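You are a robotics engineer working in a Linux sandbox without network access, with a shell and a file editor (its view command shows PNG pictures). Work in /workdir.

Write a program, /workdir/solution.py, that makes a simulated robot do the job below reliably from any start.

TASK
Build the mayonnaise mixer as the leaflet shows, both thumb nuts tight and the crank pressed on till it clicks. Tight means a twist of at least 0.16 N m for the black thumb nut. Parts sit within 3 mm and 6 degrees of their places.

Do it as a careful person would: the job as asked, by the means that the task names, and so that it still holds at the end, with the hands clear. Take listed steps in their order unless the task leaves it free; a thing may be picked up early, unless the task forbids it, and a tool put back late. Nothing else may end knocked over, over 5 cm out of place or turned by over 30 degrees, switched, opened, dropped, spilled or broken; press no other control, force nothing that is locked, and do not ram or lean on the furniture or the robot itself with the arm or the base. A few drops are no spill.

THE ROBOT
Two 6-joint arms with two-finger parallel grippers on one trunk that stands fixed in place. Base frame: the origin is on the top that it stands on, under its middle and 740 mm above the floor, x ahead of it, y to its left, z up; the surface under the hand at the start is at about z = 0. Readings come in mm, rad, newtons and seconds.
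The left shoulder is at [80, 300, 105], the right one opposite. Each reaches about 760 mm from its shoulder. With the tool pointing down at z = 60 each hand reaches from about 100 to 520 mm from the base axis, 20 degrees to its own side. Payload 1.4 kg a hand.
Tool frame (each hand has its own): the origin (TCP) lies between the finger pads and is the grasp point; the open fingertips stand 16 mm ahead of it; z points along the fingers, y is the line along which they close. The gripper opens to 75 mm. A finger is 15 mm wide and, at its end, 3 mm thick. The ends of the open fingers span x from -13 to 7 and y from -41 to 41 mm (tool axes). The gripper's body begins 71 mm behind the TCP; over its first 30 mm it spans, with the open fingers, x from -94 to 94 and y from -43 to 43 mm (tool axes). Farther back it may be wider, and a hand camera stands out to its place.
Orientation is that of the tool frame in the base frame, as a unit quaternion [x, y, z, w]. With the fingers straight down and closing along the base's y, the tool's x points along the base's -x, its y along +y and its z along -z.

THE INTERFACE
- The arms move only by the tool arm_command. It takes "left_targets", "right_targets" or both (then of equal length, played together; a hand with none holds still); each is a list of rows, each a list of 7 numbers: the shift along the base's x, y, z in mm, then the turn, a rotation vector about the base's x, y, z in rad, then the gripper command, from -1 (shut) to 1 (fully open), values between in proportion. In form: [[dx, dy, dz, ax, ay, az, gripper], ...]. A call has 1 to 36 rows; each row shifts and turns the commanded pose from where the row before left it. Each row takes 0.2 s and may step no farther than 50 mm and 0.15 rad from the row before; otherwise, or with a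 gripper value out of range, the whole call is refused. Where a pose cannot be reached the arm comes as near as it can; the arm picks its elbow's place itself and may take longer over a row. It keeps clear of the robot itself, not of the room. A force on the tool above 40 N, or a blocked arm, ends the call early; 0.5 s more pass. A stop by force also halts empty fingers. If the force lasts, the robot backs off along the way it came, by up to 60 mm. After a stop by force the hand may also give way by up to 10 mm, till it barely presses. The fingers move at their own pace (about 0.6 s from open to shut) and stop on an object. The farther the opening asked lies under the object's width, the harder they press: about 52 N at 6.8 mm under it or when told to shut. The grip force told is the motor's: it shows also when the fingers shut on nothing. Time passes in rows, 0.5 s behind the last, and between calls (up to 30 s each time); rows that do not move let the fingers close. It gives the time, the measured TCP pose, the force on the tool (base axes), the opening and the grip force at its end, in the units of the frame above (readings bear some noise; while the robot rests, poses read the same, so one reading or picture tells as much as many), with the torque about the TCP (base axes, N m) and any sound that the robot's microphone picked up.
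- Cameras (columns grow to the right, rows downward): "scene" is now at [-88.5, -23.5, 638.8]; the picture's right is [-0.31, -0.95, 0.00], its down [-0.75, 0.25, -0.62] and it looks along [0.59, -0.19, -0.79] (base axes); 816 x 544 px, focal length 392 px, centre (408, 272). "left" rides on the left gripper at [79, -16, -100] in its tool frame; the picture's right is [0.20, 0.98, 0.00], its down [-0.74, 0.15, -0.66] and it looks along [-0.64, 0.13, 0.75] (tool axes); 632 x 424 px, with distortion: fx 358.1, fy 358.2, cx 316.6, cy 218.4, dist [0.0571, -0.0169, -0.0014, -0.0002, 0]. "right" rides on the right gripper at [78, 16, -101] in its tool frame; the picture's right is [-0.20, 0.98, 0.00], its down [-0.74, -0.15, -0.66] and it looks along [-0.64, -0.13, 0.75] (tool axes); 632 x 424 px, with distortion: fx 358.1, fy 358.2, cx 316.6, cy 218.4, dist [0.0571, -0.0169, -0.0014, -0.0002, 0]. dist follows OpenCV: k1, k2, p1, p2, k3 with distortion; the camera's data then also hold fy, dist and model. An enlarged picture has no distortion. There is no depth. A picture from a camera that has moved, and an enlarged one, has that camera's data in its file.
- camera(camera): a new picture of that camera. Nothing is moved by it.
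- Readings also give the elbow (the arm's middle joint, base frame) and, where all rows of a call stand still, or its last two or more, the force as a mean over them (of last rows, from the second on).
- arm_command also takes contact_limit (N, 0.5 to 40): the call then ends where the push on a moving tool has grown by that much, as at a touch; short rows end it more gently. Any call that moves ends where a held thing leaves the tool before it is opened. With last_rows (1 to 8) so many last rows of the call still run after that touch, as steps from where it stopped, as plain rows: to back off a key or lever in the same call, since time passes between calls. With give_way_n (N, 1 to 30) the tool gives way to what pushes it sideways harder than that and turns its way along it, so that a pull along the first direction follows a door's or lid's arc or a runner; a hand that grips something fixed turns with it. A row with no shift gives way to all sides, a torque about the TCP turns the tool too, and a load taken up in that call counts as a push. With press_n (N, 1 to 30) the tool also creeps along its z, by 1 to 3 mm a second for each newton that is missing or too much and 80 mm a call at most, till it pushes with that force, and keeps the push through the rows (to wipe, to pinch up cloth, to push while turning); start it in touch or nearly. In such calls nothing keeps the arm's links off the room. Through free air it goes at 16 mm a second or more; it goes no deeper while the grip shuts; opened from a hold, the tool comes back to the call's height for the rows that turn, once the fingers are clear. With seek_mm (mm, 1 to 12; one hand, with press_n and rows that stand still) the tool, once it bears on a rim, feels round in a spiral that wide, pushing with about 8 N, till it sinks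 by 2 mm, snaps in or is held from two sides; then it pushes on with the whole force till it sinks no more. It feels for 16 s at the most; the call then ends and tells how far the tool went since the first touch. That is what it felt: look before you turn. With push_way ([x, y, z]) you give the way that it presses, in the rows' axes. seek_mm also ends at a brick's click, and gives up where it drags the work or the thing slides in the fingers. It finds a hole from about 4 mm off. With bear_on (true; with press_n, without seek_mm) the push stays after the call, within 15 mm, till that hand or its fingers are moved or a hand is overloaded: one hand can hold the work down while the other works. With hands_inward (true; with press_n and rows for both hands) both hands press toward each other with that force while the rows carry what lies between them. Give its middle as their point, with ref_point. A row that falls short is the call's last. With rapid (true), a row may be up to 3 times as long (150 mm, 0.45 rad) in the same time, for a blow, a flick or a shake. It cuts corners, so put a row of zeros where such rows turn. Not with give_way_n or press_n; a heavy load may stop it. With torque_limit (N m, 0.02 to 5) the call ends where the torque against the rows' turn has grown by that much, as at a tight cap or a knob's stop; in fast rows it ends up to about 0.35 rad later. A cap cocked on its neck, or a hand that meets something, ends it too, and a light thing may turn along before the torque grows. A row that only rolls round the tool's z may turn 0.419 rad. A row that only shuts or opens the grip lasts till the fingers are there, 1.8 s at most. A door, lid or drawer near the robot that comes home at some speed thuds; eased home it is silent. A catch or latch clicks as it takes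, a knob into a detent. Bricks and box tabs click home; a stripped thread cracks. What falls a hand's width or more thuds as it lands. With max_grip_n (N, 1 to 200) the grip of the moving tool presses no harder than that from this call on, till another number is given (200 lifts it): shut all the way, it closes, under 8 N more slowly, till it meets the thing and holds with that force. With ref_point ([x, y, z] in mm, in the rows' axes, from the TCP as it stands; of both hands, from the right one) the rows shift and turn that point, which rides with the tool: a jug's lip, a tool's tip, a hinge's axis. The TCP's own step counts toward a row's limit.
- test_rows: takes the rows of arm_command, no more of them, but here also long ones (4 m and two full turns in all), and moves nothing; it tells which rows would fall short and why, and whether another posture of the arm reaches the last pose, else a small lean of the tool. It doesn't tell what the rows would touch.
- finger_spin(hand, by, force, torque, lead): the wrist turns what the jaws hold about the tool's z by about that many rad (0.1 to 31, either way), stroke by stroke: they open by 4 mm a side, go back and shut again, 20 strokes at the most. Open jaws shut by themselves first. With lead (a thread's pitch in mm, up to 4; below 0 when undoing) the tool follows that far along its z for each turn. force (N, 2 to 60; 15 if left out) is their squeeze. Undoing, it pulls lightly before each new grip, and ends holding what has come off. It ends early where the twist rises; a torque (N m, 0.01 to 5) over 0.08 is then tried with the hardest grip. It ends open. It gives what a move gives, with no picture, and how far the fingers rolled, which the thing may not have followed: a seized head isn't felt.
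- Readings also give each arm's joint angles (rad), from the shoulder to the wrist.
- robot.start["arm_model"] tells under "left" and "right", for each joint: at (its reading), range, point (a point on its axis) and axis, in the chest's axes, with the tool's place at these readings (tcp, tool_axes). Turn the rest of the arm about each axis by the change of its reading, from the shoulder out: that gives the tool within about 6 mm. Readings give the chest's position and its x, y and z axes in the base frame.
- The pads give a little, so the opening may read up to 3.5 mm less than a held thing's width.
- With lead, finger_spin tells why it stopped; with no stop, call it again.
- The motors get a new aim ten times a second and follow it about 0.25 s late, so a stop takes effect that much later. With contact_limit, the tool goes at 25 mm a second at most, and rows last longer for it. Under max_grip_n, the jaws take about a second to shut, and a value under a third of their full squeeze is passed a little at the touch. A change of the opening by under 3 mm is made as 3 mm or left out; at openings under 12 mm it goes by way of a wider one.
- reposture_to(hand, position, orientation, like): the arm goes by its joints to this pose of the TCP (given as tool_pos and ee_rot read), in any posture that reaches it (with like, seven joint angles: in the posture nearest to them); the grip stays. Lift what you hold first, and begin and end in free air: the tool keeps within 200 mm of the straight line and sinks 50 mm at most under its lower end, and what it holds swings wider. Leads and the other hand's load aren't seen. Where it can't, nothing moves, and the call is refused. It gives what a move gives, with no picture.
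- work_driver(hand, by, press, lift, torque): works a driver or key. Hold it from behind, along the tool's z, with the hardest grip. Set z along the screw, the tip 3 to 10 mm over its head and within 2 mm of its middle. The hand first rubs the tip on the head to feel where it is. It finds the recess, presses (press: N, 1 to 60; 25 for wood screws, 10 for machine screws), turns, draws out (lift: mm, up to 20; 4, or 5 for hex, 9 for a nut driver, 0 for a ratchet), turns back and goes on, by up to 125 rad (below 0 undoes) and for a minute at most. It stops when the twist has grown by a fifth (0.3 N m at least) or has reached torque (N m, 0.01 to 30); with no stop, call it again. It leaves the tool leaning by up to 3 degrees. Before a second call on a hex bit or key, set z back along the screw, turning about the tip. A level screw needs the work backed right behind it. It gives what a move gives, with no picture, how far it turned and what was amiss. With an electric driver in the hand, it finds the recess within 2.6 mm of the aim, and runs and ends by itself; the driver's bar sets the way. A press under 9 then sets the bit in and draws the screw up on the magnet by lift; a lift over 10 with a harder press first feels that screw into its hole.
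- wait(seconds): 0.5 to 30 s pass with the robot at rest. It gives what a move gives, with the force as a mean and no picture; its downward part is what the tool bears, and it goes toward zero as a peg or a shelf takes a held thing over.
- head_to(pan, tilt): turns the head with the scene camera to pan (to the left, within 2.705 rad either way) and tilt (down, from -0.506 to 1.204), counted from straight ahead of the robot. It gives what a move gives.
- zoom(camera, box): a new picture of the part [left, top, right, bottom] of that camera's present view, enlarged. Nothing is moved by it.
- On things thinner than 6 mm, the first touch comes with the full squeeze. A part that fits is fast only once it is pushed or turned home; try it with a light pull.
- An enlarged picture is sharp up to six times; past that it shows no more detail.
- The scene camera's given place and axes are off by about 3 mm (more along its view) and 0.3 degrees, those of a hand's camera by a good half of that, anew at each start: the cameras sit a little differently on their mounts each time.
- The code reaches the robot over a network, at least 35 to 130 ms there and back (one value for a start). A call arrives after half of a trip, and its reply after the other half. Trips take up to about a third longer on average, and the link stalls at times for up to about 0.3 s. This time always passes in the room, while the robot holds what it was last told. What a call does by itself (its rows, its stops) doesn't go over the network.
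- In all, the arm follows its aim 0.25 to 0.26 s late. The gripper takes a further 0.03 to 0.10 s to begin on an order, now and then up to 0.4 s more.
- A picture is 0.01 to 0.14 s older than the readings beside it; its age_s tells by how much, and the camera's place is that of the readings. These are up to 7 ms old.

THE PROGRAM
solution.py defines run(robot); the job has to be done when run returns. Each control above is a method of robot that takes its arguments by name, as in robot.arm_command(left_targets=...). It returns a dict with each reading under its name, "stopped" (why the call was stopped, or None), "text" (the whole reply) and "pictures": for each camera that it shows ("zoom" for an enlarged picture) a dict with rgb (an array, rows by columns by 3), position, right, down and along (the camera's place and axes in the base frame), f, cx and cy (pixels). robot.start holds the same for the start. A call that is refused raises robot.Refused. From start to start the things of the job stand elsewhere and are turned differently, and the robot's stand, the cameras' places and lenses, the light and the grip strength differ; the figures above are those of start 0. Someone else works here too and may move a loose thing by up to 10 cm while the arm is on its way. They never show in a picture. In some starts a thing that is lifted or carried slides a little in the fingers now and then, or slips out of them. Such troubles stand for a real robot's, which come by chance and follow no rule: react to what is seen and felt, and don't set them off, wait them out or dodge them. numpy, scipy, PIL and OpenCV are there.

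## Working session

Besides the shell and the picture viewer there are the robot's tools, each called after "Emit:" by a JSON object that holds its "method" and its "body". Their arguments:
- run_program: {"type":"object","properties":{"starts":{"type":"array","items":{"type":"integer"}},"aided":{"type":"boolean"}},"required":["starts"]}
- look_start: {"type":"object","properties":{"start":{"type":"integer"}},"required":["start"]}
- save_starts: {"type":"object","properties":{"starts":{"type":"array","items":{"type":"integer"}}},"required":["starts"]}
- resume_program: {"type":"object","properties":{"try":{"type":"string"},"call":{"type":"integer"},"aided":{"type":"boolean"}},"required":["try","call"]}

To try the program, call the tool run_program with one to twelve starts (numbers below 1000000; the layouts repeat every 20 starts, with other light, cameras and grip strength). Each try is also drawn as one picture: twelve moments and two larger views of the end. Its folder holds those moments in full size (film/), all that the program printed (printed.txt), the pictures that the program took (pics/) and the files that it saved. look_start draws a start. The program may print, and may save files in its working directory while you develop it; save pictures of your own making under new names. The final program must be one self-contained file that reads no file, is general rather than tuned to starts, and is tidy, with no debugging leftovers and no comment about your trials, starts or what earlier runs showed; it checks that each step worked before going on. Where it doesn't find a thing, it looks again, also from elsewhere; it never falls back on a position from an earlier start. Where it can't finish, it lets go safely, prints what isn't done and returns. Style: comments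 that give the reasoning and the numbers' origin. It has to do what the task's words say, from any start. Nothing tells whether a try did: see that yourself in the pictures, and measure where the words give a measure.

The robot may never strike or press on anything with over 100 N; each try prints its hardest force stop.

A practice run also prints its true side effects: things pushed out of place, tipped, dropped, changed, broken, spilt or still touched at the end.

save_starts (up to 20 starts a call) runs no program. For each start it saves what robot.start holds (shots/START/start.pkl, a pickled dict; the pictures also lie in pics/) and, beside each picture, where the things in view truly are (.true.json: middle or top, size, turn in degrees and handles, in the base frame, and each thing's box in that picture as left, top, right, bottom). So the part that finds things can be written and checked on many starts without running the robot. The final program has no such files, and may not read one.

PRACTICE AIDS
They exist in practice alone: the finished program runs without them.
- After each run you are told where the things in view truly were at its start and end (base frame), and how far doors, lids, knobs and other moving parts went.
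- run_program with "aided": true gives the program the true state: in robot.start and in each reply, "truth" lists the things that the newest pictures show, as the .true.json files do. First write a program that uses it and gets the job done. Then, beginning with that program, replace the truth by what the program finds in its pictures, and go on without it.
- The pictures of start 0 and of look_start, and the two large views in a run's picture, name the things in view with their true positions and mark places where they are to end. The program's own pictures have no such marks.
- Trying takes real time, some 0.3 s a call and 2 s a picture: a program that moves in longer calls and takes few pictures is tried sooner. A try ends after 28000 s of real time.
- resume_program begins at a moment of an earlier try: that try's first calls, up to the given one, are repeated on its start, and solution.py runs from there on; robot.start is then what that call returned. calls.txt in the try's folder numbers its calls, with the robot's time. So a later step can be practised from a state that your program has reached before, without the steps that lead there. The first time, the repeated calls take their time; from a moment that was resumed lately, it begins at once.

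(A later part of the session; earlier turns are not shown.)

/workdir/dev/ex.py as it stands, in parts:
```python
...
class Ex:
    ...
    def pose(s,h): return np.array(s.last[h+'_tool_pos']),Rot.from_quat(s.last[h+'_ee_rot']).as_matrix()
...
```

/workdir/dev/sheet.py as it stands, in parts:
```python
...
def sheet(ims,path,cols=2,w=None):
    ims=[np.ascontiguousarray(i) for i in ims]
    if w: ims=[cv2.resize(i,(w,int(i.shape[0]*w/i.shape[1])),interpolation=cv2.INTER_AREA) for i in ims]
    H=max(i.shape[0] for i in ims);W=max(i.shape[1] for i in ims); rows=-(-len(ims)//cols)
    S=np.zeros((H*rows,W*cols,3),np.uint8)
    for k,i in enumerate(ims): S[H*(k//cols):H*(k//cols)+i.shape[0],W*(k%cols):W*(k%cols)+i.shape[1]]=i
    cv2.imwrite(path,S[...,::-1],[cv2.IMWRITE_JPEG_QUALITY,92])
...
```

View /tmp/s.jpg

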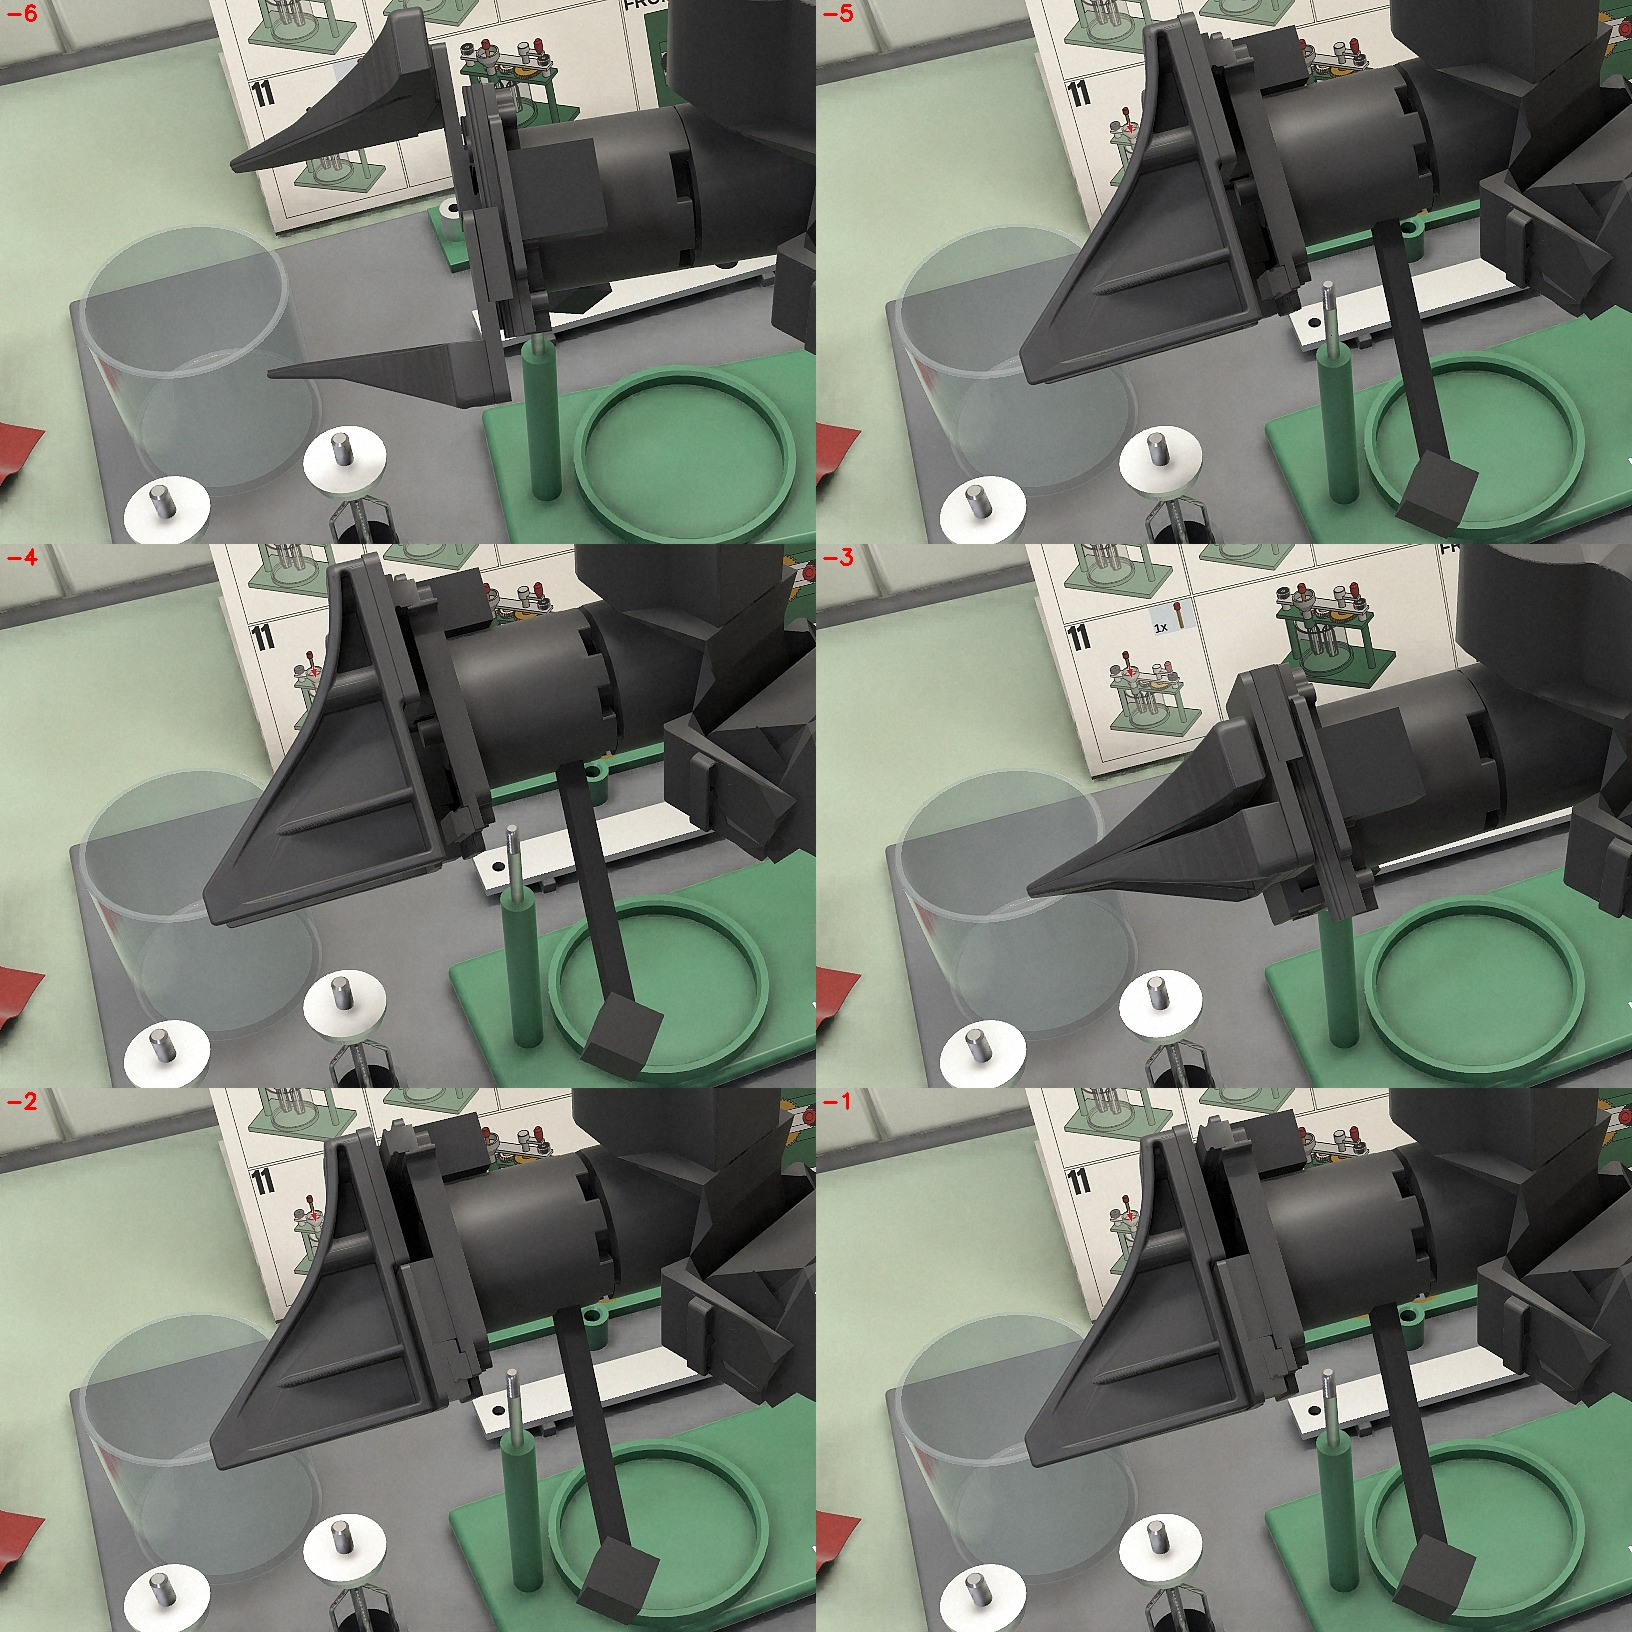

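```bash
cd /workdir/dev; cat > models_dev.py <<'EOF'
from dbg import *
G=dict(post=95,postr=9,postz=128,rodr=3.5,rodz=176,rodc=1.2,sl=120,sw=60,sh=12,ringx=-20,ringo=57,ringi=54,ringz=22,
 bl=107,bw=26,bh=8,spr=8.5,spz=28,sph=4,b1=-39,b2=-1,bro=18.5,bri=16,ax=48,axw=9.5,axwz=11,axr=4,axz=26,boy=-39,box=-20,bor=9.5,boz=22,boi=6.5,
 tw=14,th=6,thr=4,tbr=7.5, boardl=345,boardw=158,boardh=12,
 jr=52,ji=49,jh=105,
 fr=18,fz1=113,fz0=110,jor=15.5,joz=101,jocr=12,jocz=97,str_=4,shr=3,stc=1,
 sgo=20.5,sgr=17,sgh=8,sghub=10,sgb=4.3,sgt=15,
 lgo=31.5,lgr=28,lgh=8,lghub=9,lghz=14,lgs=6,lgsz=46,lgt=5,lgtz=58,
 nr=13.3,nh=16,nb=3.5,
 fur=24,fui=21,fuz=73,fuz2=58,fun=8,funz=38,fus=20,fusr=4.5,
 pr=8,ph=76,pz=62,prr=3,pc=1.5,
 cr=11.5,ch=20,cb=5,cx=42,cw=6,cah=6,cl=49,kr0=4.5,kr1=8,kz1=25,kr2=6,kz=37,
 cupo=19.5,cupi=16,cuph=40,hor=8,hoh=18,hoi=4)
def gear(S,n,ro,rr,h,wt=.16,wr=.3):
    p=2*np.pi/n
    for k in range(n):
        pts=[(r*np.cos((k+a)*p),r*np.sin((k+a)*p)) for r,a in((rr,-wr),(ro,-wt),(ro,wt),(rr,wr),(rr,1-wr))]
        for a,b in zip(pts,pts[1:]): S.line((*a,h),(*b,h))
    return S.turned([((ro+rr)/2,0),((ro+rr)/2,h)],rims=[],outline=False)
def make(name,g):
    g=type('G',(),g); S=Shape()
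    if name=='stand':
        S.box((-g.sl,g.sl),(-g.sw,g.sw),(0,g.sh))
        S.turned([(g.ringo,g.sh),(g.ringo,g.ringz)],(g.ringx,0)).circle(g.ringi,g.ringz,(g.ringx,0))
        for x in(-g.post,g.post): S.turned([(g.postr,g.sh),(g.postr,g.postz),(g.rodr,g.postz),(g.rodr,g.rodz-g.rodc),(g.rodr-g.rodc,g.rodz)],(x,0),rims=[0,1,4])
    if name=='bridge':
        S.box((-g.bl,g.bl),(-g.bw,g.bw),(0,g.bh))
        for x in(-g.post,g.post): S.turned([(g.spr,g.bh),(g.spr,g.spz)],(x,0)).circle(g.sph,g.spz,(x,0))
        for x in(g.b1,g.b2): S.circle(g.bro,g.bh,(x,0)).circle(g.bri,g.bh,(x,0))
        S.turned([(g.axw,g.bh),(g.axw,g.axwz),(g.axr,g.axwz),(g.axr,g.axz-1),(g.axr-1,g.axz)],(g.ax,0),rims=[0,1,2,4])
        S.turned([(g.bor,0),(g.bor,g.boz)],(g.box,g.boy)).circle(g.boi,g.boz,(g.box,g.boy))
    if name=='strap':
        S.box((-107,107),(-g.tw,g.tw),(0,g.th))
        for x,r in((-g.post,g.thr),(g.post,g.thr),(g.ax,g.tbr)): S.circle(r,g.th,(x,0))
    if name=='board': S.pitch=4; S.box((-g.boardl,g.boardl),(-g.boardw,g.boardw),(0,12))
    if name=='jar': S.turned([(g.jr,0),(g.jr,g.jh)],opaque=False).circle(g.ji,g.jh)
    if name=='beater': S.turned([(g.shr,80),(g.shr,g.jocz),(g.jocr,g.jocz),(g.jor,g.joz),(g.jor,g.fz0),(g.fr,g.fz0),(g.fr,g.fz1),(g.str_,g.fz1),(g.str_,127-g.stc),(g.str_-g.stc,127)],rims=[2,3,5,6,7,9])
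    if name=='small': gear(S,26,g.sgo,g.sgr,g.sgh).turned([(g.sghub,g.sgh),(g.sghub,g.sgt)]).circle(g.sgb,g.sgt)
    if name=='large': gear(S,42,g.lgo,g.lgr,g.lgh).turned([(g.lghub,g.lgh),(g.lghub,g.lghz),(g.lgs,g.lghz),(g.lgs,g.lgsz),(g.lgt,g.lgsz),(g.lgt,g.lgtz-1),(g.lgt-1,g.lgtz)],rims=[0,1,2,3,6])
    if name=='nut': S.turned([(g.nr,0),(g.nr,g.nh)]).circle(g.nb,g.nh).circle(g.nb,0)
    if name=='funnel': S.turned([(g.fusr,0),(g.fusr,g.fus),(g.fun,g.fus),(g.fun,g.funz),(g.fur,g.fuz2),(g.fur,g.fuz)],rims=[0,2,4,5]).circle(g.fui,g.fuz)
    if name=='pin': S.turned([(g.prr,0),(g.prr,g.pz),(g.pr,g.pz),(g.pr,g.ph-g.pc),(g.pr-g.pc,g.ph)],rims=[2,3,4])
    if name=='crank':
        S.turned([(g.cr,0),(g.cr,g.ch)]).circle(g.cb,0).box((g.cr-2,g.cl),(-g.cw,g.cw),(0,g.cah))
        S.turned([(g.kr0,g.cah),(g.kr1,g.kz1),(g.kr2,g.kz)],(g.cx,0),rims=[2])
    if name=='cup': S.turned([(g.cupo,0),(g.cupo,g.cuph)]).circle(g.cupi,g.cuph)
    if name=='holder': S.turned([(g.hor,0),(g.hor,g.hoh)]).circle(g.hoi,g.hoh)
    return S
def at(x,y,z,yaw=-90): return pose((x,y,z),rot(Z*deg(yaw)))
def shapefit(pics,bodies,free,blockers,keys,G,blur=1.5,its=3,skip=(),sig=2.):
    frames=list(free); exp={f:f.local.copy() for f in frames}; G0=dict(G); n=6*len(frames)
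    names={b.name for b in bodies}
    for it in range(its):
        base={nm:make(nm,G) for nm in names}
        for b in bodies: b.shape=base[b.name]
        alt={}
        for k in keys:
            for nm in names:
                S=make(nm,{**G,k:G[k]+1e-3})
                if S.lines.shape==base[nm].lines.shape and (np.abs(S.lines-base[nm].lines).max()>1e-9 or (len(S.cones) and np.abs(S.cones-base[nm].cones).max()>1e-9)): alt[k,nm]=S
        H=np.zeros((n+len(keys),)*2); g=np.zeros(len(H))
        for i,f in enumerate(frames):
            s=slice(6*i,6*i+6); H[s,s]=np.linalg.inv(free[f]); g[s]=H[s,s]@step_to(f.T,exp[f] if f.parent is None else f.parent.T@exp[f])
        for i,k in enumerate(keys): H[n+i,n+i]=1/sig**2; g[n+i]=(G0[k]-G[k])/sig**2
        for p in pics:
            for b in bodies:
                if (p,b) in skip: continue
                m=Match(b,p,blockers,int(2.5*blur+2))
                if not len(m.edges): continue
                pts,miss,sure=m.misses(blur); sl=m.gradient(pts)
                eye=apply(inv(b.T),p.camera.T[:3,3]); E=b.shape.edges(eye)
                from scipy.spatial import cKDTree
                idx=cKDTree(E).query(m.edges)[1]
                Jk=np.zeros((len(pts),len(keys)))
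                for i,k in enumerate(keys):
                    if (k,b.name) in alt:
                        E2=alt[k,b.name].edges(eye)
                        if E2.shape==E.shape: Jk[:,i]=(((E2-E)[idx,:3]/1e-3)@b.T[:3,:3].T*sl).sum(1)
                J=np.hstack([np.c_[sl,np.cross(pts-f.T[:3,3],sl)]*(b.rides_on(f)-p.camera.rides_on(f)) for f in frames]+[Jk])
                W=J.T*sure/max(1.5,blur)**2; H+=W@J; g+=W@miss
        st=np.linalg.solve(H,g)
        ch=[inv(f.T)@moved(f.T,st[6*i:6*i+6]) for i,f in enumerate(frames)]
        for f,c in zip(frames,ch): f.local=f.local@c
        for i,k in enumerate(keys): G[k]+=st[n+i]
    for b in bodies: b.shape=make(b.name,G)
    return dict(zip(keys,np.sqrt(np.diag(np.linalg.inv(H)))[n:]))
EOF
cat > /tmp/c.py <<'EOF'
import sys,time; sys.path.insert(0,'/workdir/dev')
from models_dev import *
L=pickle.load(open('/workdir/runs/005_start0/log.pkl','rb'))
cam=Body('cam',T=camera_pose(L[0]))
P=[Picture(p,cam) for p in L[:17]]
B=[Body(n,make(n,G),T) for n,T in [('strap',at(425,-245,20)),('bridge',at(505,-245,12)),('stand',at(305,-254,12)),('board',at(385,-255,0)),('jar',at(424,-22,12)),('beater',at(290,40,12)),('cup',at(290,40,12)),('cup',at(290,-40,12)),('small',at(285,-541,12)),('small',at(180,-378,0)),('large',at(396,-432,12)),('funnel',at(384,-549,12)),('pin',at(500,-480,12)),('holder',at(500,-480,12)),('holder',at(500,-555,12)),('nut',at(447,-517,12))]]
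t=time.time()
print(fit(P[1:8],B[:2],{cam:loose(5,.4)},B,reach=32)[1].values(),step_to(camera_pose(L[0]),cam.T),time.time()-t)
print(fit(P[1:8],B[2:3],{B[2]:loose(5,0,0,2)},B,reach=32)[1].values(),B[2].T)
sheet([overlay(P[i],B) for i in (0,1,5,8,13,14)],'/tmp/s.jpg')
EOF
python3 /tmp/c.py
```

```text
dict_values([(np.float64(0.5948422043290279), 3229), (np.float64(0.47075495579660703), 6205)]) [36.917 22.856 22.364 -0.027  0.051 -0.018] 0.8271751403808594
dict_values([(np.float64(0.3568885453539454), 5223)]) [[  -0.002    1.      -0.     307.756]
 [  -1.      -0.002    0.    -253.076]
 [   0.       0.       1.      12.   ]
 [   0.       0.       0.       1.   ]]
```

View /tmp/s.jpg

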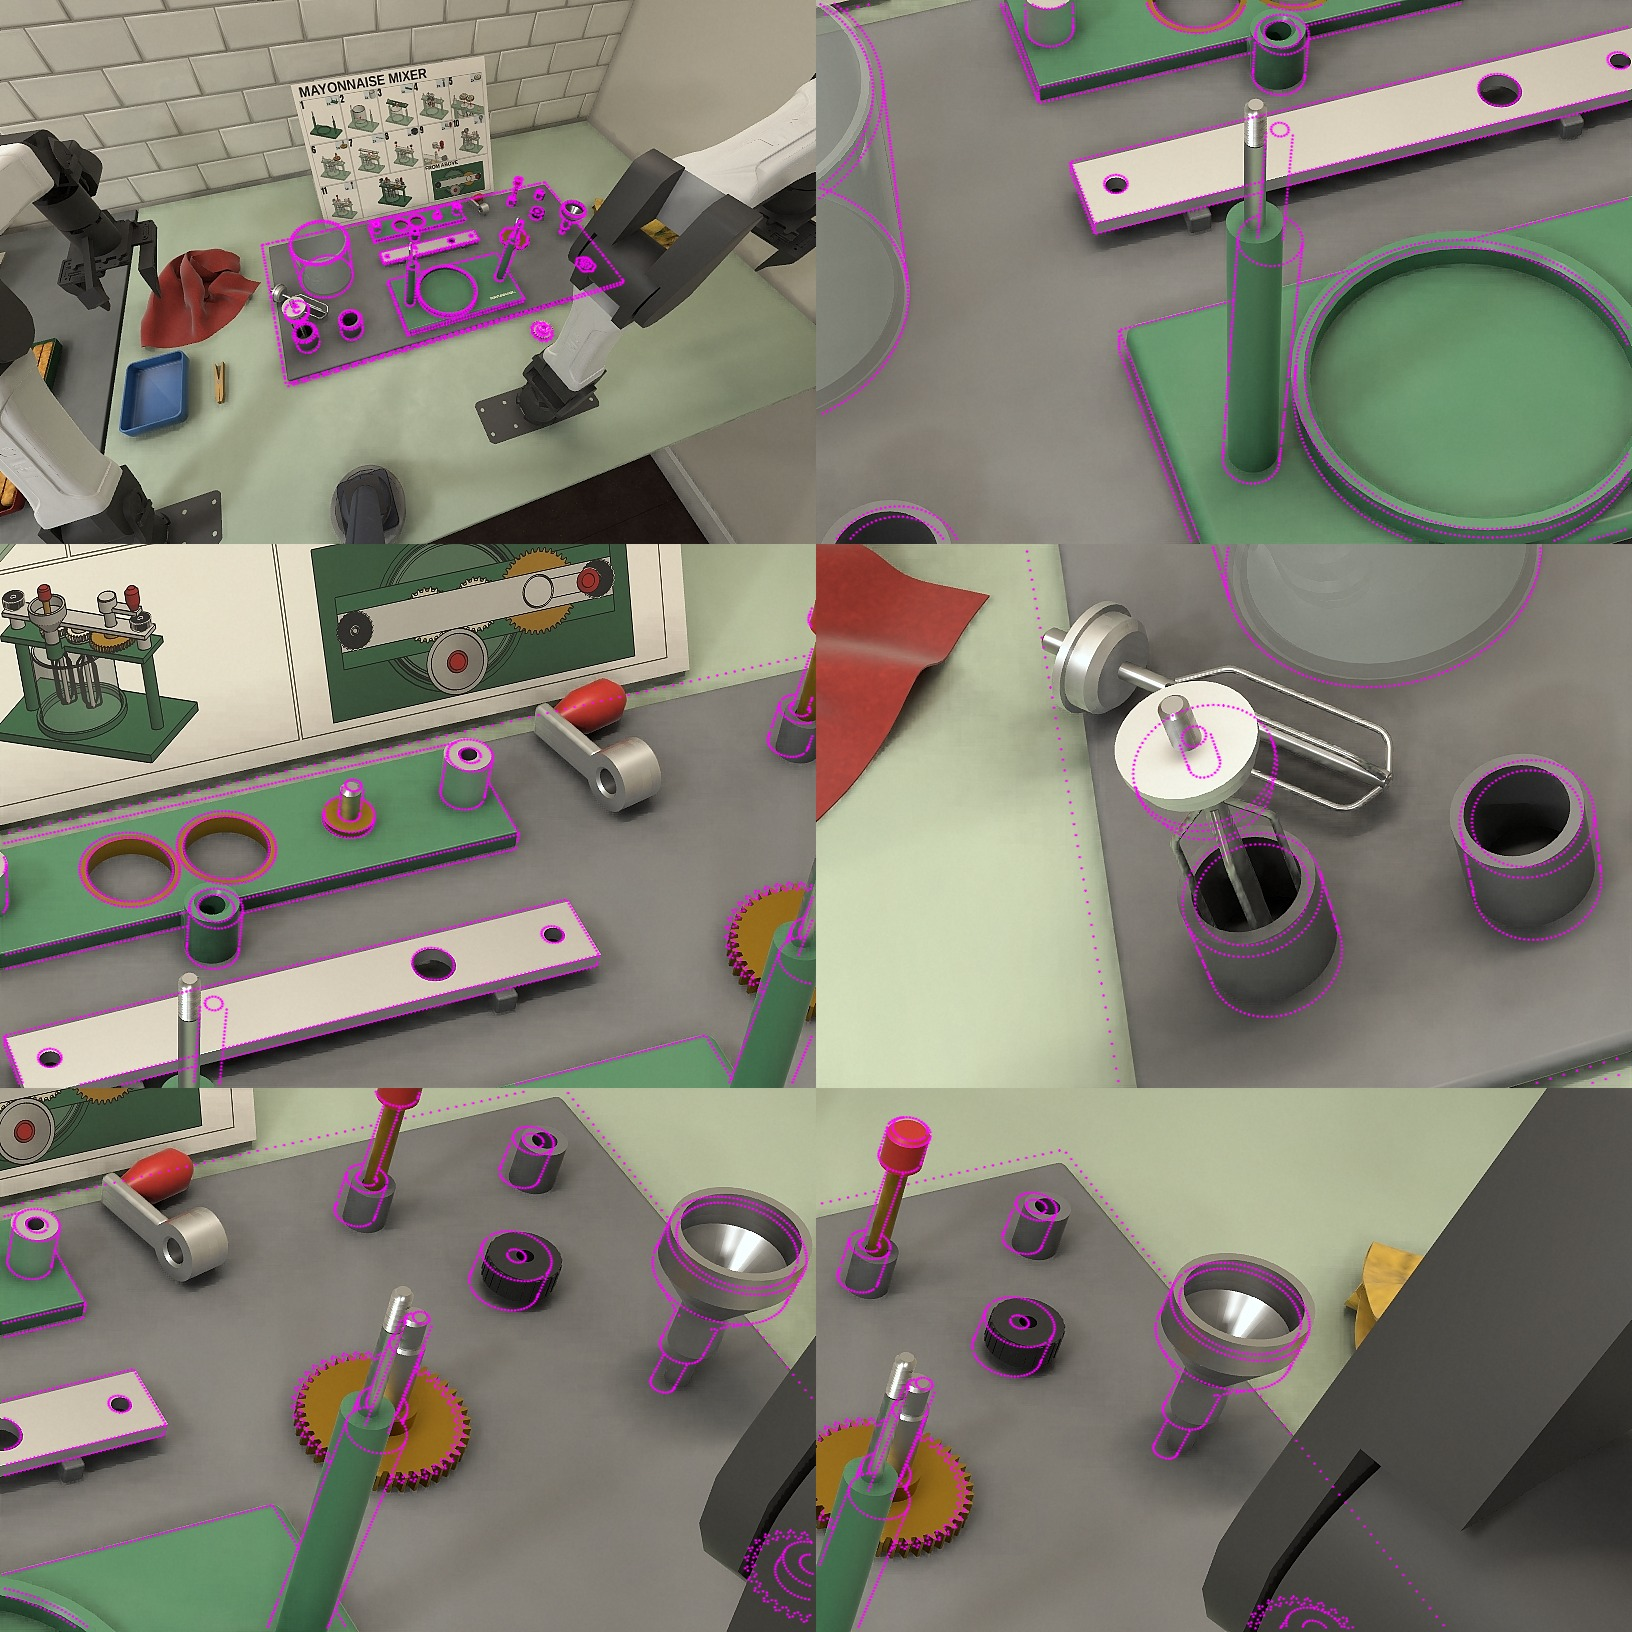

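```bash
cd /workdir/dev; cat >> models_dev.py <<'EOF'
def fingers(parent,half=37.5):
    out=[]
    for s in(1,-1):
        S=Shape().hull(np.array([[x,s*y,z] for x,z,t in[(7,16,3),(-6,16,3),(7,-72,24),(-90,-72,24),(7,-15,8),(-28,-15,8)] for y in(half,half+t)]))
        out.append(Body('finger',S,parent=parent,grow=3))
    out.append(Body('plate',Shape().box((-94,9),(-65,65),(-100,-68),False),parent=parent,grow=2))
    return out
HANDEYE=pose([78,16,-101],Rotation.from_matrix(np.array([[-.2,.98,0],[-.74,-.15,-.66],[-.64,-.13,.75]]).T).as_matrix())
EOF
cat > /tmp/c.py <<'EOF'
import sys,time; sys.path.insert(0,'/workdir/dev')
from models_dev import *
L=pickle.load(open('/workdir/runs/005_start0/log.pkl','rb'))
G.update(boardl=340,boardw=155,lgo=32)
cam=Body('cam',T=camera_pose(L[0]))
P=[Picture(p,cam) for p in L[:17]]
B=[Body(n,make(n,G),T) for n,T in [('strap',at(425,-245,20)),('bridge',at(510,-245,12)),('stand',at(306,-254,12)),('board',at(385,-255,0)),('jar',at(424,-22,12)),('beater',at(290,40,12)),('cup',at(290,40,12)),('cup',at(290,-40,12)),('small',at(285,-541,12,-51)),('small',at(180,-378,0,-60)),('large',at(396,-432,12,38)),('funnel',at(384,-549,12)),('pin',at(500,-480,12)),('holder',at(500,-480,12)),('holder',at(500,-555,12)),('nut',at(447,-517,12))]]
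sel=[B[i] for i in(0,4,5,12,15,11)]
Q=[P[i] for i in(4,5,6,7,8,10,13,14,15)]
for r in (40,16):
  print(fit(Q,sel,{cam:loose(1,.1)},B,reach=r)[1].values(),step_to(camera_pose(L[0]),cam.T))
for b in B[1:4]: print(fit(P[1:],[b],{b:loose(2,0,0,.3)},B,reach=24)[1].values(),b.T[:3,3],rotvec(b.T)[2])
H=[]
for p in L[17:31:2]:
    tool=Body('tool',T=camera_pose(p)@inv(HANDEYE)); c=Body('hc',T=HANDEYE,parent=tool); pic=Picture(undist(p),c); F=fingers(tool); T0=tool.T
    best=None
    for T in aim_camera(pic,tool,B,B+F,.11):
        tool.T=T; s=fit([pic],B,{tool:loose(8,4)},B+F,reach=12,expected={tool:T0})[1]; sc=sum(a*b for a,b in s.values())/sum(b for a,b in s.values())
        d=step_to(T0,tool.T); print(round(sc,2),d[:3],np.degrees(d[3:]))
        if best is None or sc>best[0]: best=sc,tool.T
    tool.T=best[1]; H.append((pic,tool,F)); print()
pickle.dump((cam,B,P,H),open('/tmp/st.pkl','wb'))
sheet([overlay(h[0],B,B+h[2]) for h in H[:6]],'/tmp/s.jpg')
EOF
time python3 /tmp/c.py
```

```text
dict_values([(np.float64(0.829227684652562), 2232), (np.float64(0.4626812547697967), 1551), (np.float64(0.48090723944612956), 293), (np.float64(0.4103228957882836), 433), (np.float64(0.6978278192652434), 414), (np.float64(0.5976509114711636), 1091)]) [-4.018 -3.443  7.137  0.001 -0.002  0.002]
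dict_values([(np.float64(0.0001869125602944408), 2151), (np.float64(0.013010903316870772), 1570), (np.float64(0.001238336059994882), 370), (np.float64(2.8829088236050976e-18), 545), (np.float64(4.671515388146753e-127), 568), (np.float64(0.00044780263329815965), 1514)]) [-4.608 -5.053  4.875  0.002 -0.004  0.003]
dict_values([(0.0, 0)]) [ 510. -245.   12.] -1.5707963267948963
dict_values([(0.0, 0)]) [ 306. -254.   12.] -1.5707963267948963
dict_values([(0.0, 0)]) [ 385. -255.    0.] -1.5707963267948963
0.63 [-0.438 -0.391  0.022] [-0.561  1.537  0.575]
0.63 [-0.197 -0.454  0.242] [-0.556  1.604  0.588]
0.43 [-7.774  3.756 -3.157] [-0.677  0.22  -0.716]

0.63 [ 4.368 -1.835 -1.475] [-1.471  0.657  0.914]
0.63 [ 3.51  -2.328 -1.992] [-1.382  0.448  0.974]
0.65 [ 0.632  4.776 -4.032] [-2.44  -0.254  0.069]

0.57 [-0.438  2.185 -3.705] [-0.232  0.345  1.091]
0.57 [-0.542  2.169 -4.224] [-0.222  0.273  1.14 ]
0.54 [-0.219  9.873 -5.421] [-1.2    0.245  0.039]

0.65 [2.451 0.626 4.088] [-0.179  2.099  0.502]
0.59 [-0.154 16.594  3.261] [-3.93   1.415 -0.979]
0.66 [ 1.855 -2.27   2.691] [0.39  1.828 0.817]

0.61 [1.061 4.522 1.577] [0.789 1.687 0.505]
0.45 [-0.448  6.5   -1.825] [-0.494  1.776  1.486]
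0.37 [-2.934  9.71  -3.014] [-1.523  2.353  3.155]

0.56 [-0.762  1.557  2.223] [1.273 1.165 1.045]
0.39 [-2.552  2.731 -0.702] [0.111 0.93  1.76 ]
0.36 [0.159 1.861 0.881] [1.907 0.514 0.209]

0.56 [-1.204  0.225  1.8  ] [0.587 1.459 0.778]
0.52 [-1.759  1.76   1.744] [0.157 1.349 0.244]
0.35 [-2.022  2.138 -3.551] [-1.115  2.355  2.272]

real	0m8.113s
user	0m7.621s
sys	0m0.567s
```

View /tmp/s.jpg

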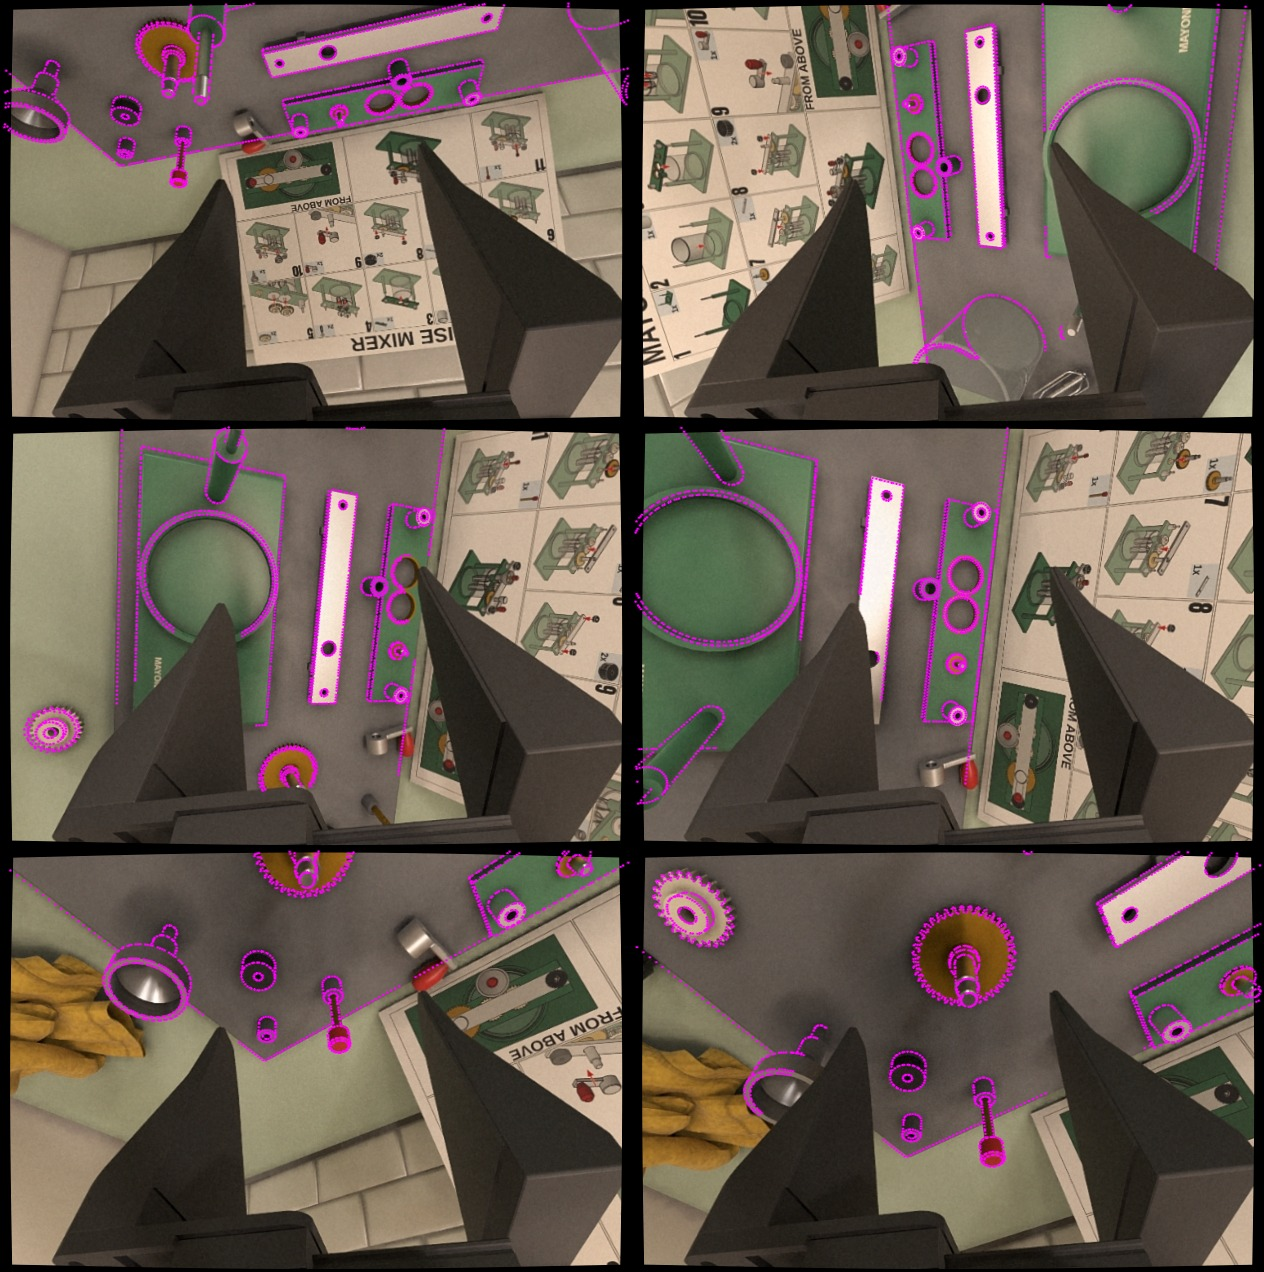

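```bash
cd /workdir/dev; python3 - <<'EOF'
s=open('p2_vision.py').read()
s=s.replace("f.local = f.local @ change","f.local = true_up(f.local @ change)").replace("""    axes = np.c_[data["right"], data["down"], data["along"]]
    return pose(data["position"], Rotation.from_matrix(axes).as_matrix())""","""    return true_up(pose(data["position"], np.c_[data["right"], data["down"], data["along"]]))""")
open('p2_vision.py','w').write(s)
s=open('p1_geom.py').read()
s=s.replace('''def apply(T''','''def true_up(T):
    """T with its axes made square again, so that rounding errors don't pile up."""
    U, _, Vt = np.linalg.svd(T[:3, :3])
    return pose(T[:3, 3], U @ Vt)


def apply(T''',1).replace("self.local = T if self.parent is None else inv(self.parent.T) @ T","self.local = true_up(T if self.parent is None else inv(self.parent.T) @ T)")
open('p1_geom.py','w').write(s)
s=open('models_dev.py').read()
s=s.replace("f.local=f.local@c","f.local=true_up(f.local@c)")
open('models_dev.py','w').write(s)
EOF
sed -i 's/^sheet.*//' /tmp/c.py; python3 /tmp/c.py | head -5
cat > /tmp/d.py <<'EOF'
import sys,time; sys.path.insert(0,'/workdir/dev')
from models_dev import *
cam,B,P,H=pickle.load(open('/tmp/st.pkl','rb'))
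G.update(boardl=340,boardw=155,lgo=32,ringz=24,bh=8,bw=25,boz=24,hor=9,hoh=20,rodz=177)
free={cam:loose(1,.1)}
for h in H: free[h[1]]=loose(5,2)
for b in B: free[b]=loose(.03,0,0,3) if b.name in('strap','jar','pin','beater') else loose(1,0,0,3)
for b in (B[1],B[2]): free[b]=loose(3,0,0,1)
keys=[k for k in G if k not in('boardh','bl','jh','sgt','lgtz','nh','fuz','ph','th','tw','spz') and not k.startswith(('k','c')) or k.startswith('cup')]
F=[f for h in H for f in h[2]]
import models_dev,p2_vision
# each hand picture is only blocked by its own fingers
own={h[0]:h[2] for h in H}
M0=p2_vision.Match
models_dev.Match=lambda b,p,bl,r: M0(b,p,bl+own.get(p,[]),r)
for h in H: h[0].shows=(lambda pic: lambda pts,border=14: Picture.shows(pic,pts,border))(h[0])
pics=P[1:11]+P[12:]+[h[0] for h in H]
for blur in(4,3,2,1.5,1,.8): sd=shapefit(pics,B,free,B,keys,G,blur,3)
print(' '.join(f'{k}={G[k]:.2f}({sd[k]:.2f})' for k in keys))
for b in B: print(b.name,b.T[:3,3],np.degrees(rotvec(b.T)[2]).round(1))
pickle.dump(G,open('/tmp/G.pkl','wb'))
sheet([overlay(P[i],B,spacing=5) for i in (1,5,8,13)]+[overlay(H[i][0],B,B+H[i][2],1.29,spacing=5) for i in (2,5)],'/tmp/s.jpg')
EOF
time python3 /tmp/d.py
```

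```text
dict_values([(np.float64(0.829229128436134), 2232), (np.float64(0.4626752418824164), 1551), (np.float64(0.4809057240811546), 293), (np.float64(0.41029357128895877), 433), (np.float64(0.6978194972607055), 414), (np.float64(0.5976675402787331), 1091)]) [-4.018 -3.443  7.137  0.001 -0.002  0.002]
dict_values([(np.float64(0.828891116821502), 2232), (np.float64(0.47556760404527276), 1552), (np.float64(0.431850129672478), 294), (np.float64(0.4115571480265327), 431), (np.float64(0.6817719406158452), 417), (np.float64(0.5939071495925549), 1091)]) [-4.851 -4.816  7.622  0.002 -0.003  0.003]
dict_values([(np.float64(0.7003419833125535), 7448)]) [ 510.115 -244.851   12.   ] -1.572281676779192
dict_values([(np.float64(0.4506624213215426), 6303)]) [ 304.307 -256.435   12.   ] -1.5698213661435507
dict_values([(np.float64(0.346842664201756), 1161)]) [ 385.651 -255.158    0.   ] -1.5661414254183514
post=95.10(0.02) postr=7.93(0.01) postz=127.68(0.09) rodr=2.96(0.02) rodz=175.84(0.10) rodc=1.03(0.04) sl=119.15(0.04) sw=62.15(0.03) sh=10.36(0.09) ringx=-17.64(0.03) ringo=57.27(0.03) ringi=53.25(0.03) ringz=21.10(0.10) bw=25.95(0.02) bh=7.59(0.03) spr=8.99(0.02) sph=3.51(0.04) b1=-37.69(0.04) b2=0.41(0.04) bro=17.71(0.03) bri=17.71(0.03) ax=48.05(0.03) axw=9.90(0.03) axwz=10.86(0.07) axr=4.15(0.05) axz=22.65(0.13) boy=-38.24(0.09) box=-20.06(0.05) bor=9.88(0.03) boz=22.21(0.11) boi=6.31(0.05) thr=3.68(0.04) tbr=7.89(0.04) boardl=338.71(0.06) boardw=157.91(0.04) jr=51.38(0.02) ji=48.57(0.03) fr=18.63(0.02) fz1=110.41(0.10) fz0=110.40(0.10) jor=16.63(0.14) joz=101.07(0.29) jocr=12.00(2.00) jocz=97.00(2.00) str_=4.04(0.05) shr=3.00(2.00) stc=1.12(0.08) sgo=22.19(0.12) sgr=17.27(0.10) sgh=7.68(0.11) sghub=10.99(0.04) sgb=4.26(0.08) lgo=31.79(0.06) lgr=29.57(0.07) lgh=6.30(0.09) lghub=10.70(0.05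) lghz=15.24(0.15) lgs=6.92(0.05) lgsz=44.94(0.13) lgt=4.87(0.05) nr=13.64(0.03) nb=3.20(0.07) fur=23.97(0.03) fui=20.40(0.04) fuz2=58.90(0.08) fun=8.95(0.05) funz=38.89(0.21) fus=19.86(0.13) fusr=4.43(0.06) pr=7.89(0.04) pz=60.96(0.12) prr=3.81(0.04) pc=1.90(0.07) cupo=19.78(0.02) cupi=15.74(0.03) cuph=35.13(0.14) hor=8.69(0.03) hoh=18.18(0.08) hoi=4.66(0.05)
strap [ 424.936 -245.051   20.   ] -90.0
bridge [ 510.196 -245.003   12.   ] -90.0
stand [ 305.043 -255.565   12.   ] -89.9
board [ 384.888 -254.179    0.   ] -90.0
jar [424.09  -21.907  12.   ] -90.0
beater [289.952  39.974  12.   ] -90.0
cup [290.635  40.045  12.   ] -90.0
cup [289.439 -40.157  12.   ] -90.0
small [ 285.51 -541.29   12.  ] -52.3
small [ 179.853 -378.358   -0.   ] -57.6
large [ 395.945 -432.186   12.   ] 37.4
funnel [ 384.135 -549.245   12.   ] -90.0
pin [ 500.02  -480.015   12.   ] -90.0
holder [ 500.266 -480.086   12.   ] -90.0
holder [ 501.95  -556.556   12.   ] -90.0
nut [ 447.191 -517.173   12.   ] -90.0
real	0m50.996s
user	1m17.188s
sys	0m0.255s
```

View /tmp/s.jpg

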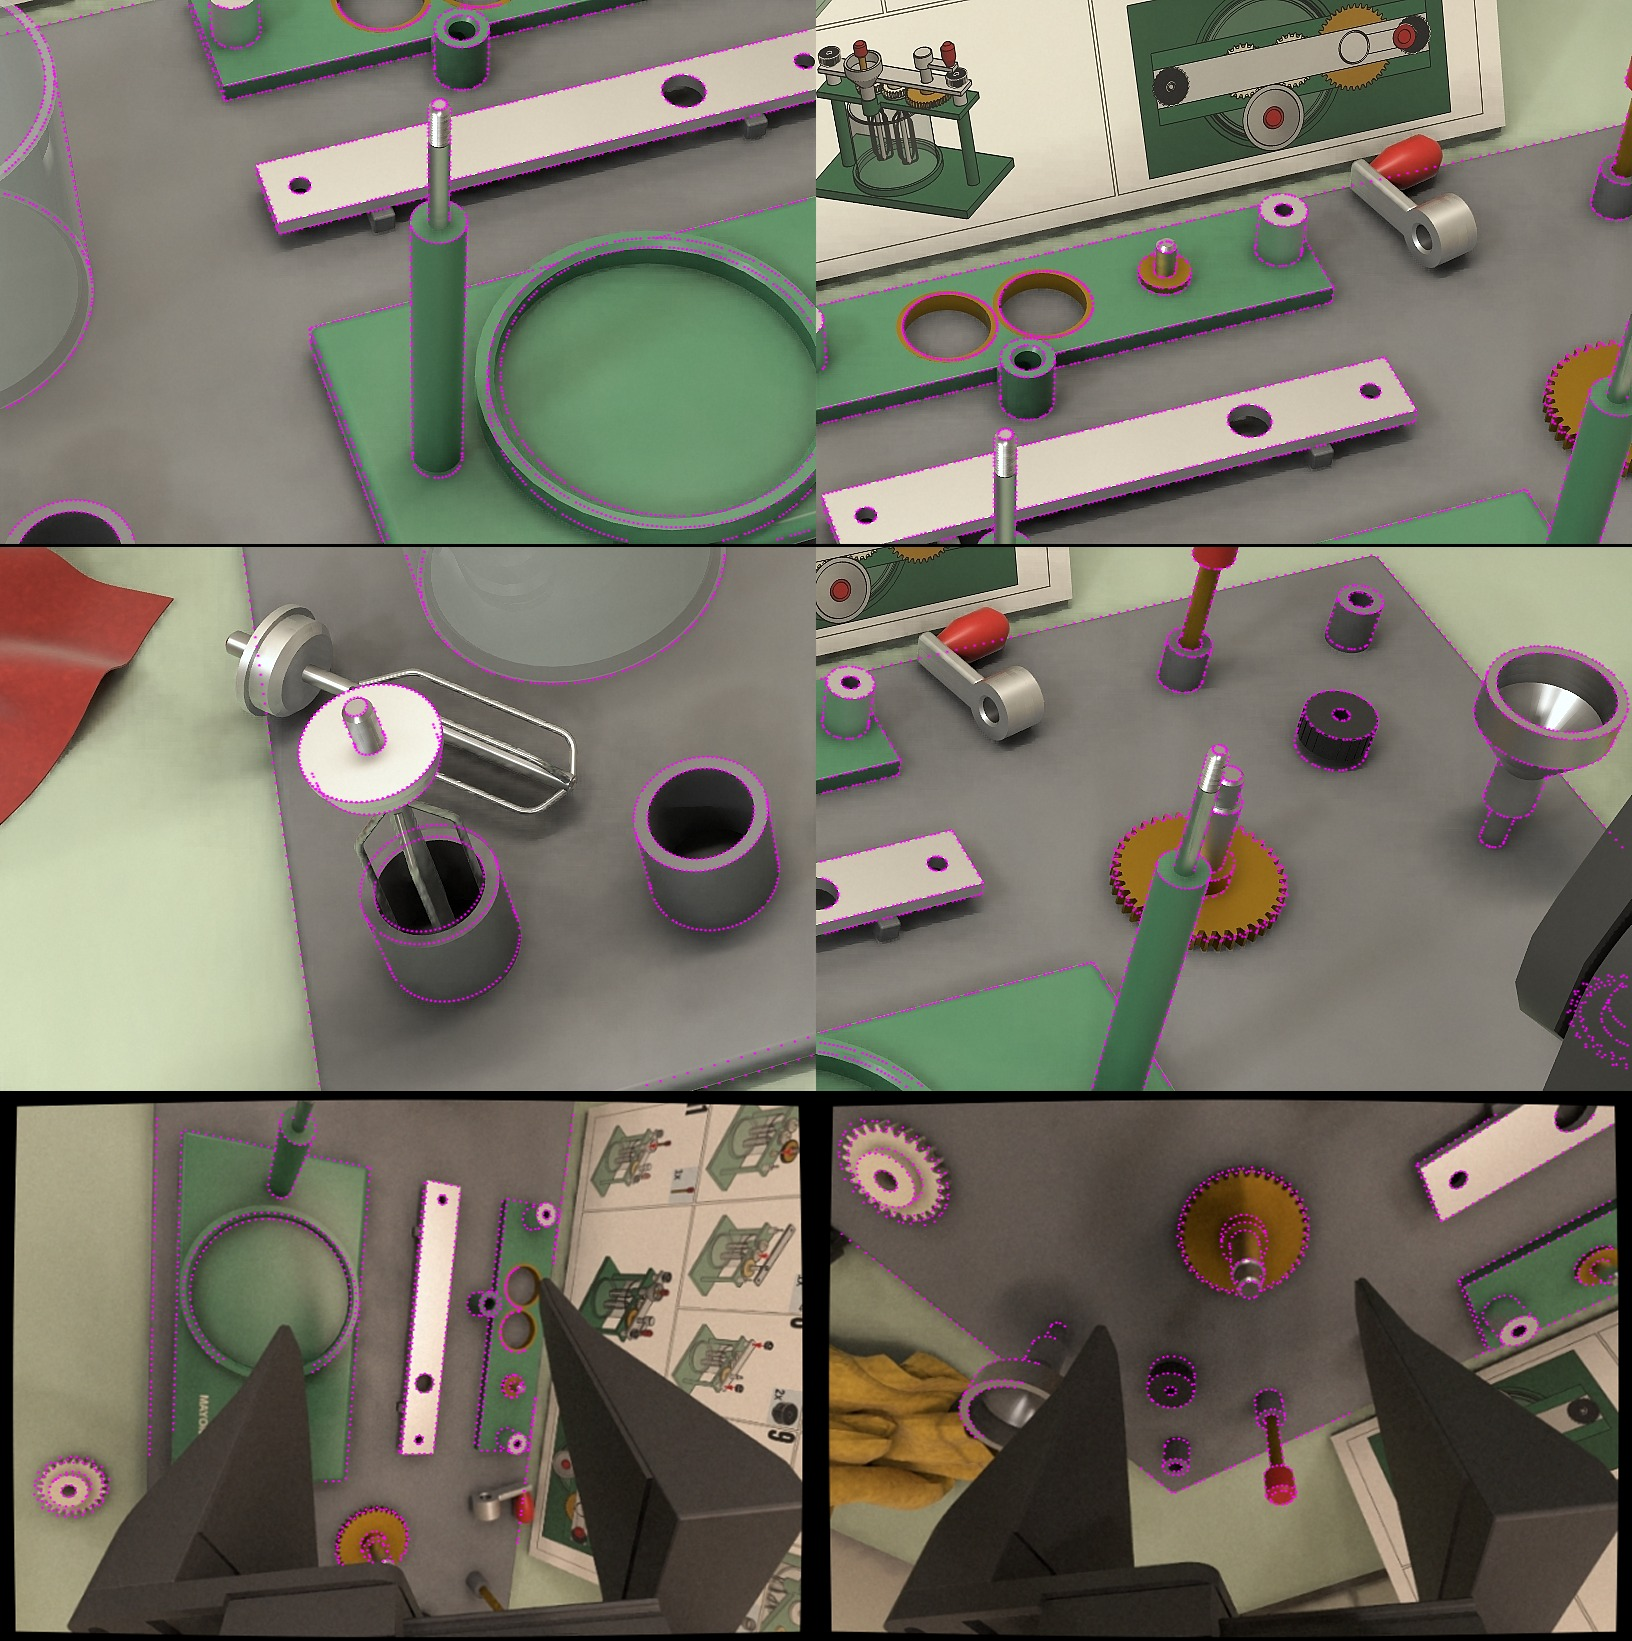

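```bash
cd /workdir/dev; cat > /tmp/e.py <<'EOF'
import sys,time; sys.path.insert(0,'/workdir/dev')
from dbg import *
L=pickle.load(open('/workdir/runs/007_start4/log.pkl','rb'))
ims=[]
for i,ax,off in((-2,0,0),(-3,1,-10)):
    p=L[i]; pic=Picture(p,Body('c',T=camera_pose(p))); r=p['read']; T=pose(r['right_tool_pos'],Rotation.from_quat(r['right_ee_rot']).as_matrix())
    zz,xx=np.meshgrid(np.arange(30,-220,-1/6),np.arange(-110,110,1/6) if ax==0 else np.arange(-60,60,1/6))
    P=np.zeros(zz.shape+(3,)); P[...,2]=zz; P[...,ax]=xx; P[...,1-ax]=off
    im=pic.sample(pic.rgb,pic.project(apply(T,P)))
    im=(255*(im/255)**.6).astype(np.uint8)
    for z in range(20,-220,-20): u=(30-z)*6; im[:,u]=(255,0,0); cv2.putText(im,str(z),(u+2,14),0,.5,(255,0,0))
    x0=int(xx[0,0])
    for x in range(-100,110,20):
        if 0<(x-x0)*6<len(im): im[(x-x0)*6]=(255,0,0); cv2.putText(im,str(x),(2,(x-x0)*6-2),0,.5,(255,0,0))
    ims.append(im)
cv2.imwrite('/tmp/s.jpg',cv2.resize(np.vstack(ims),None,fx=.8,fy=.8,interpolation=cv2.INTER_AREA)[...,::-1])
EOF
python3 /tmp/e.py
```

```text
(no output)
```

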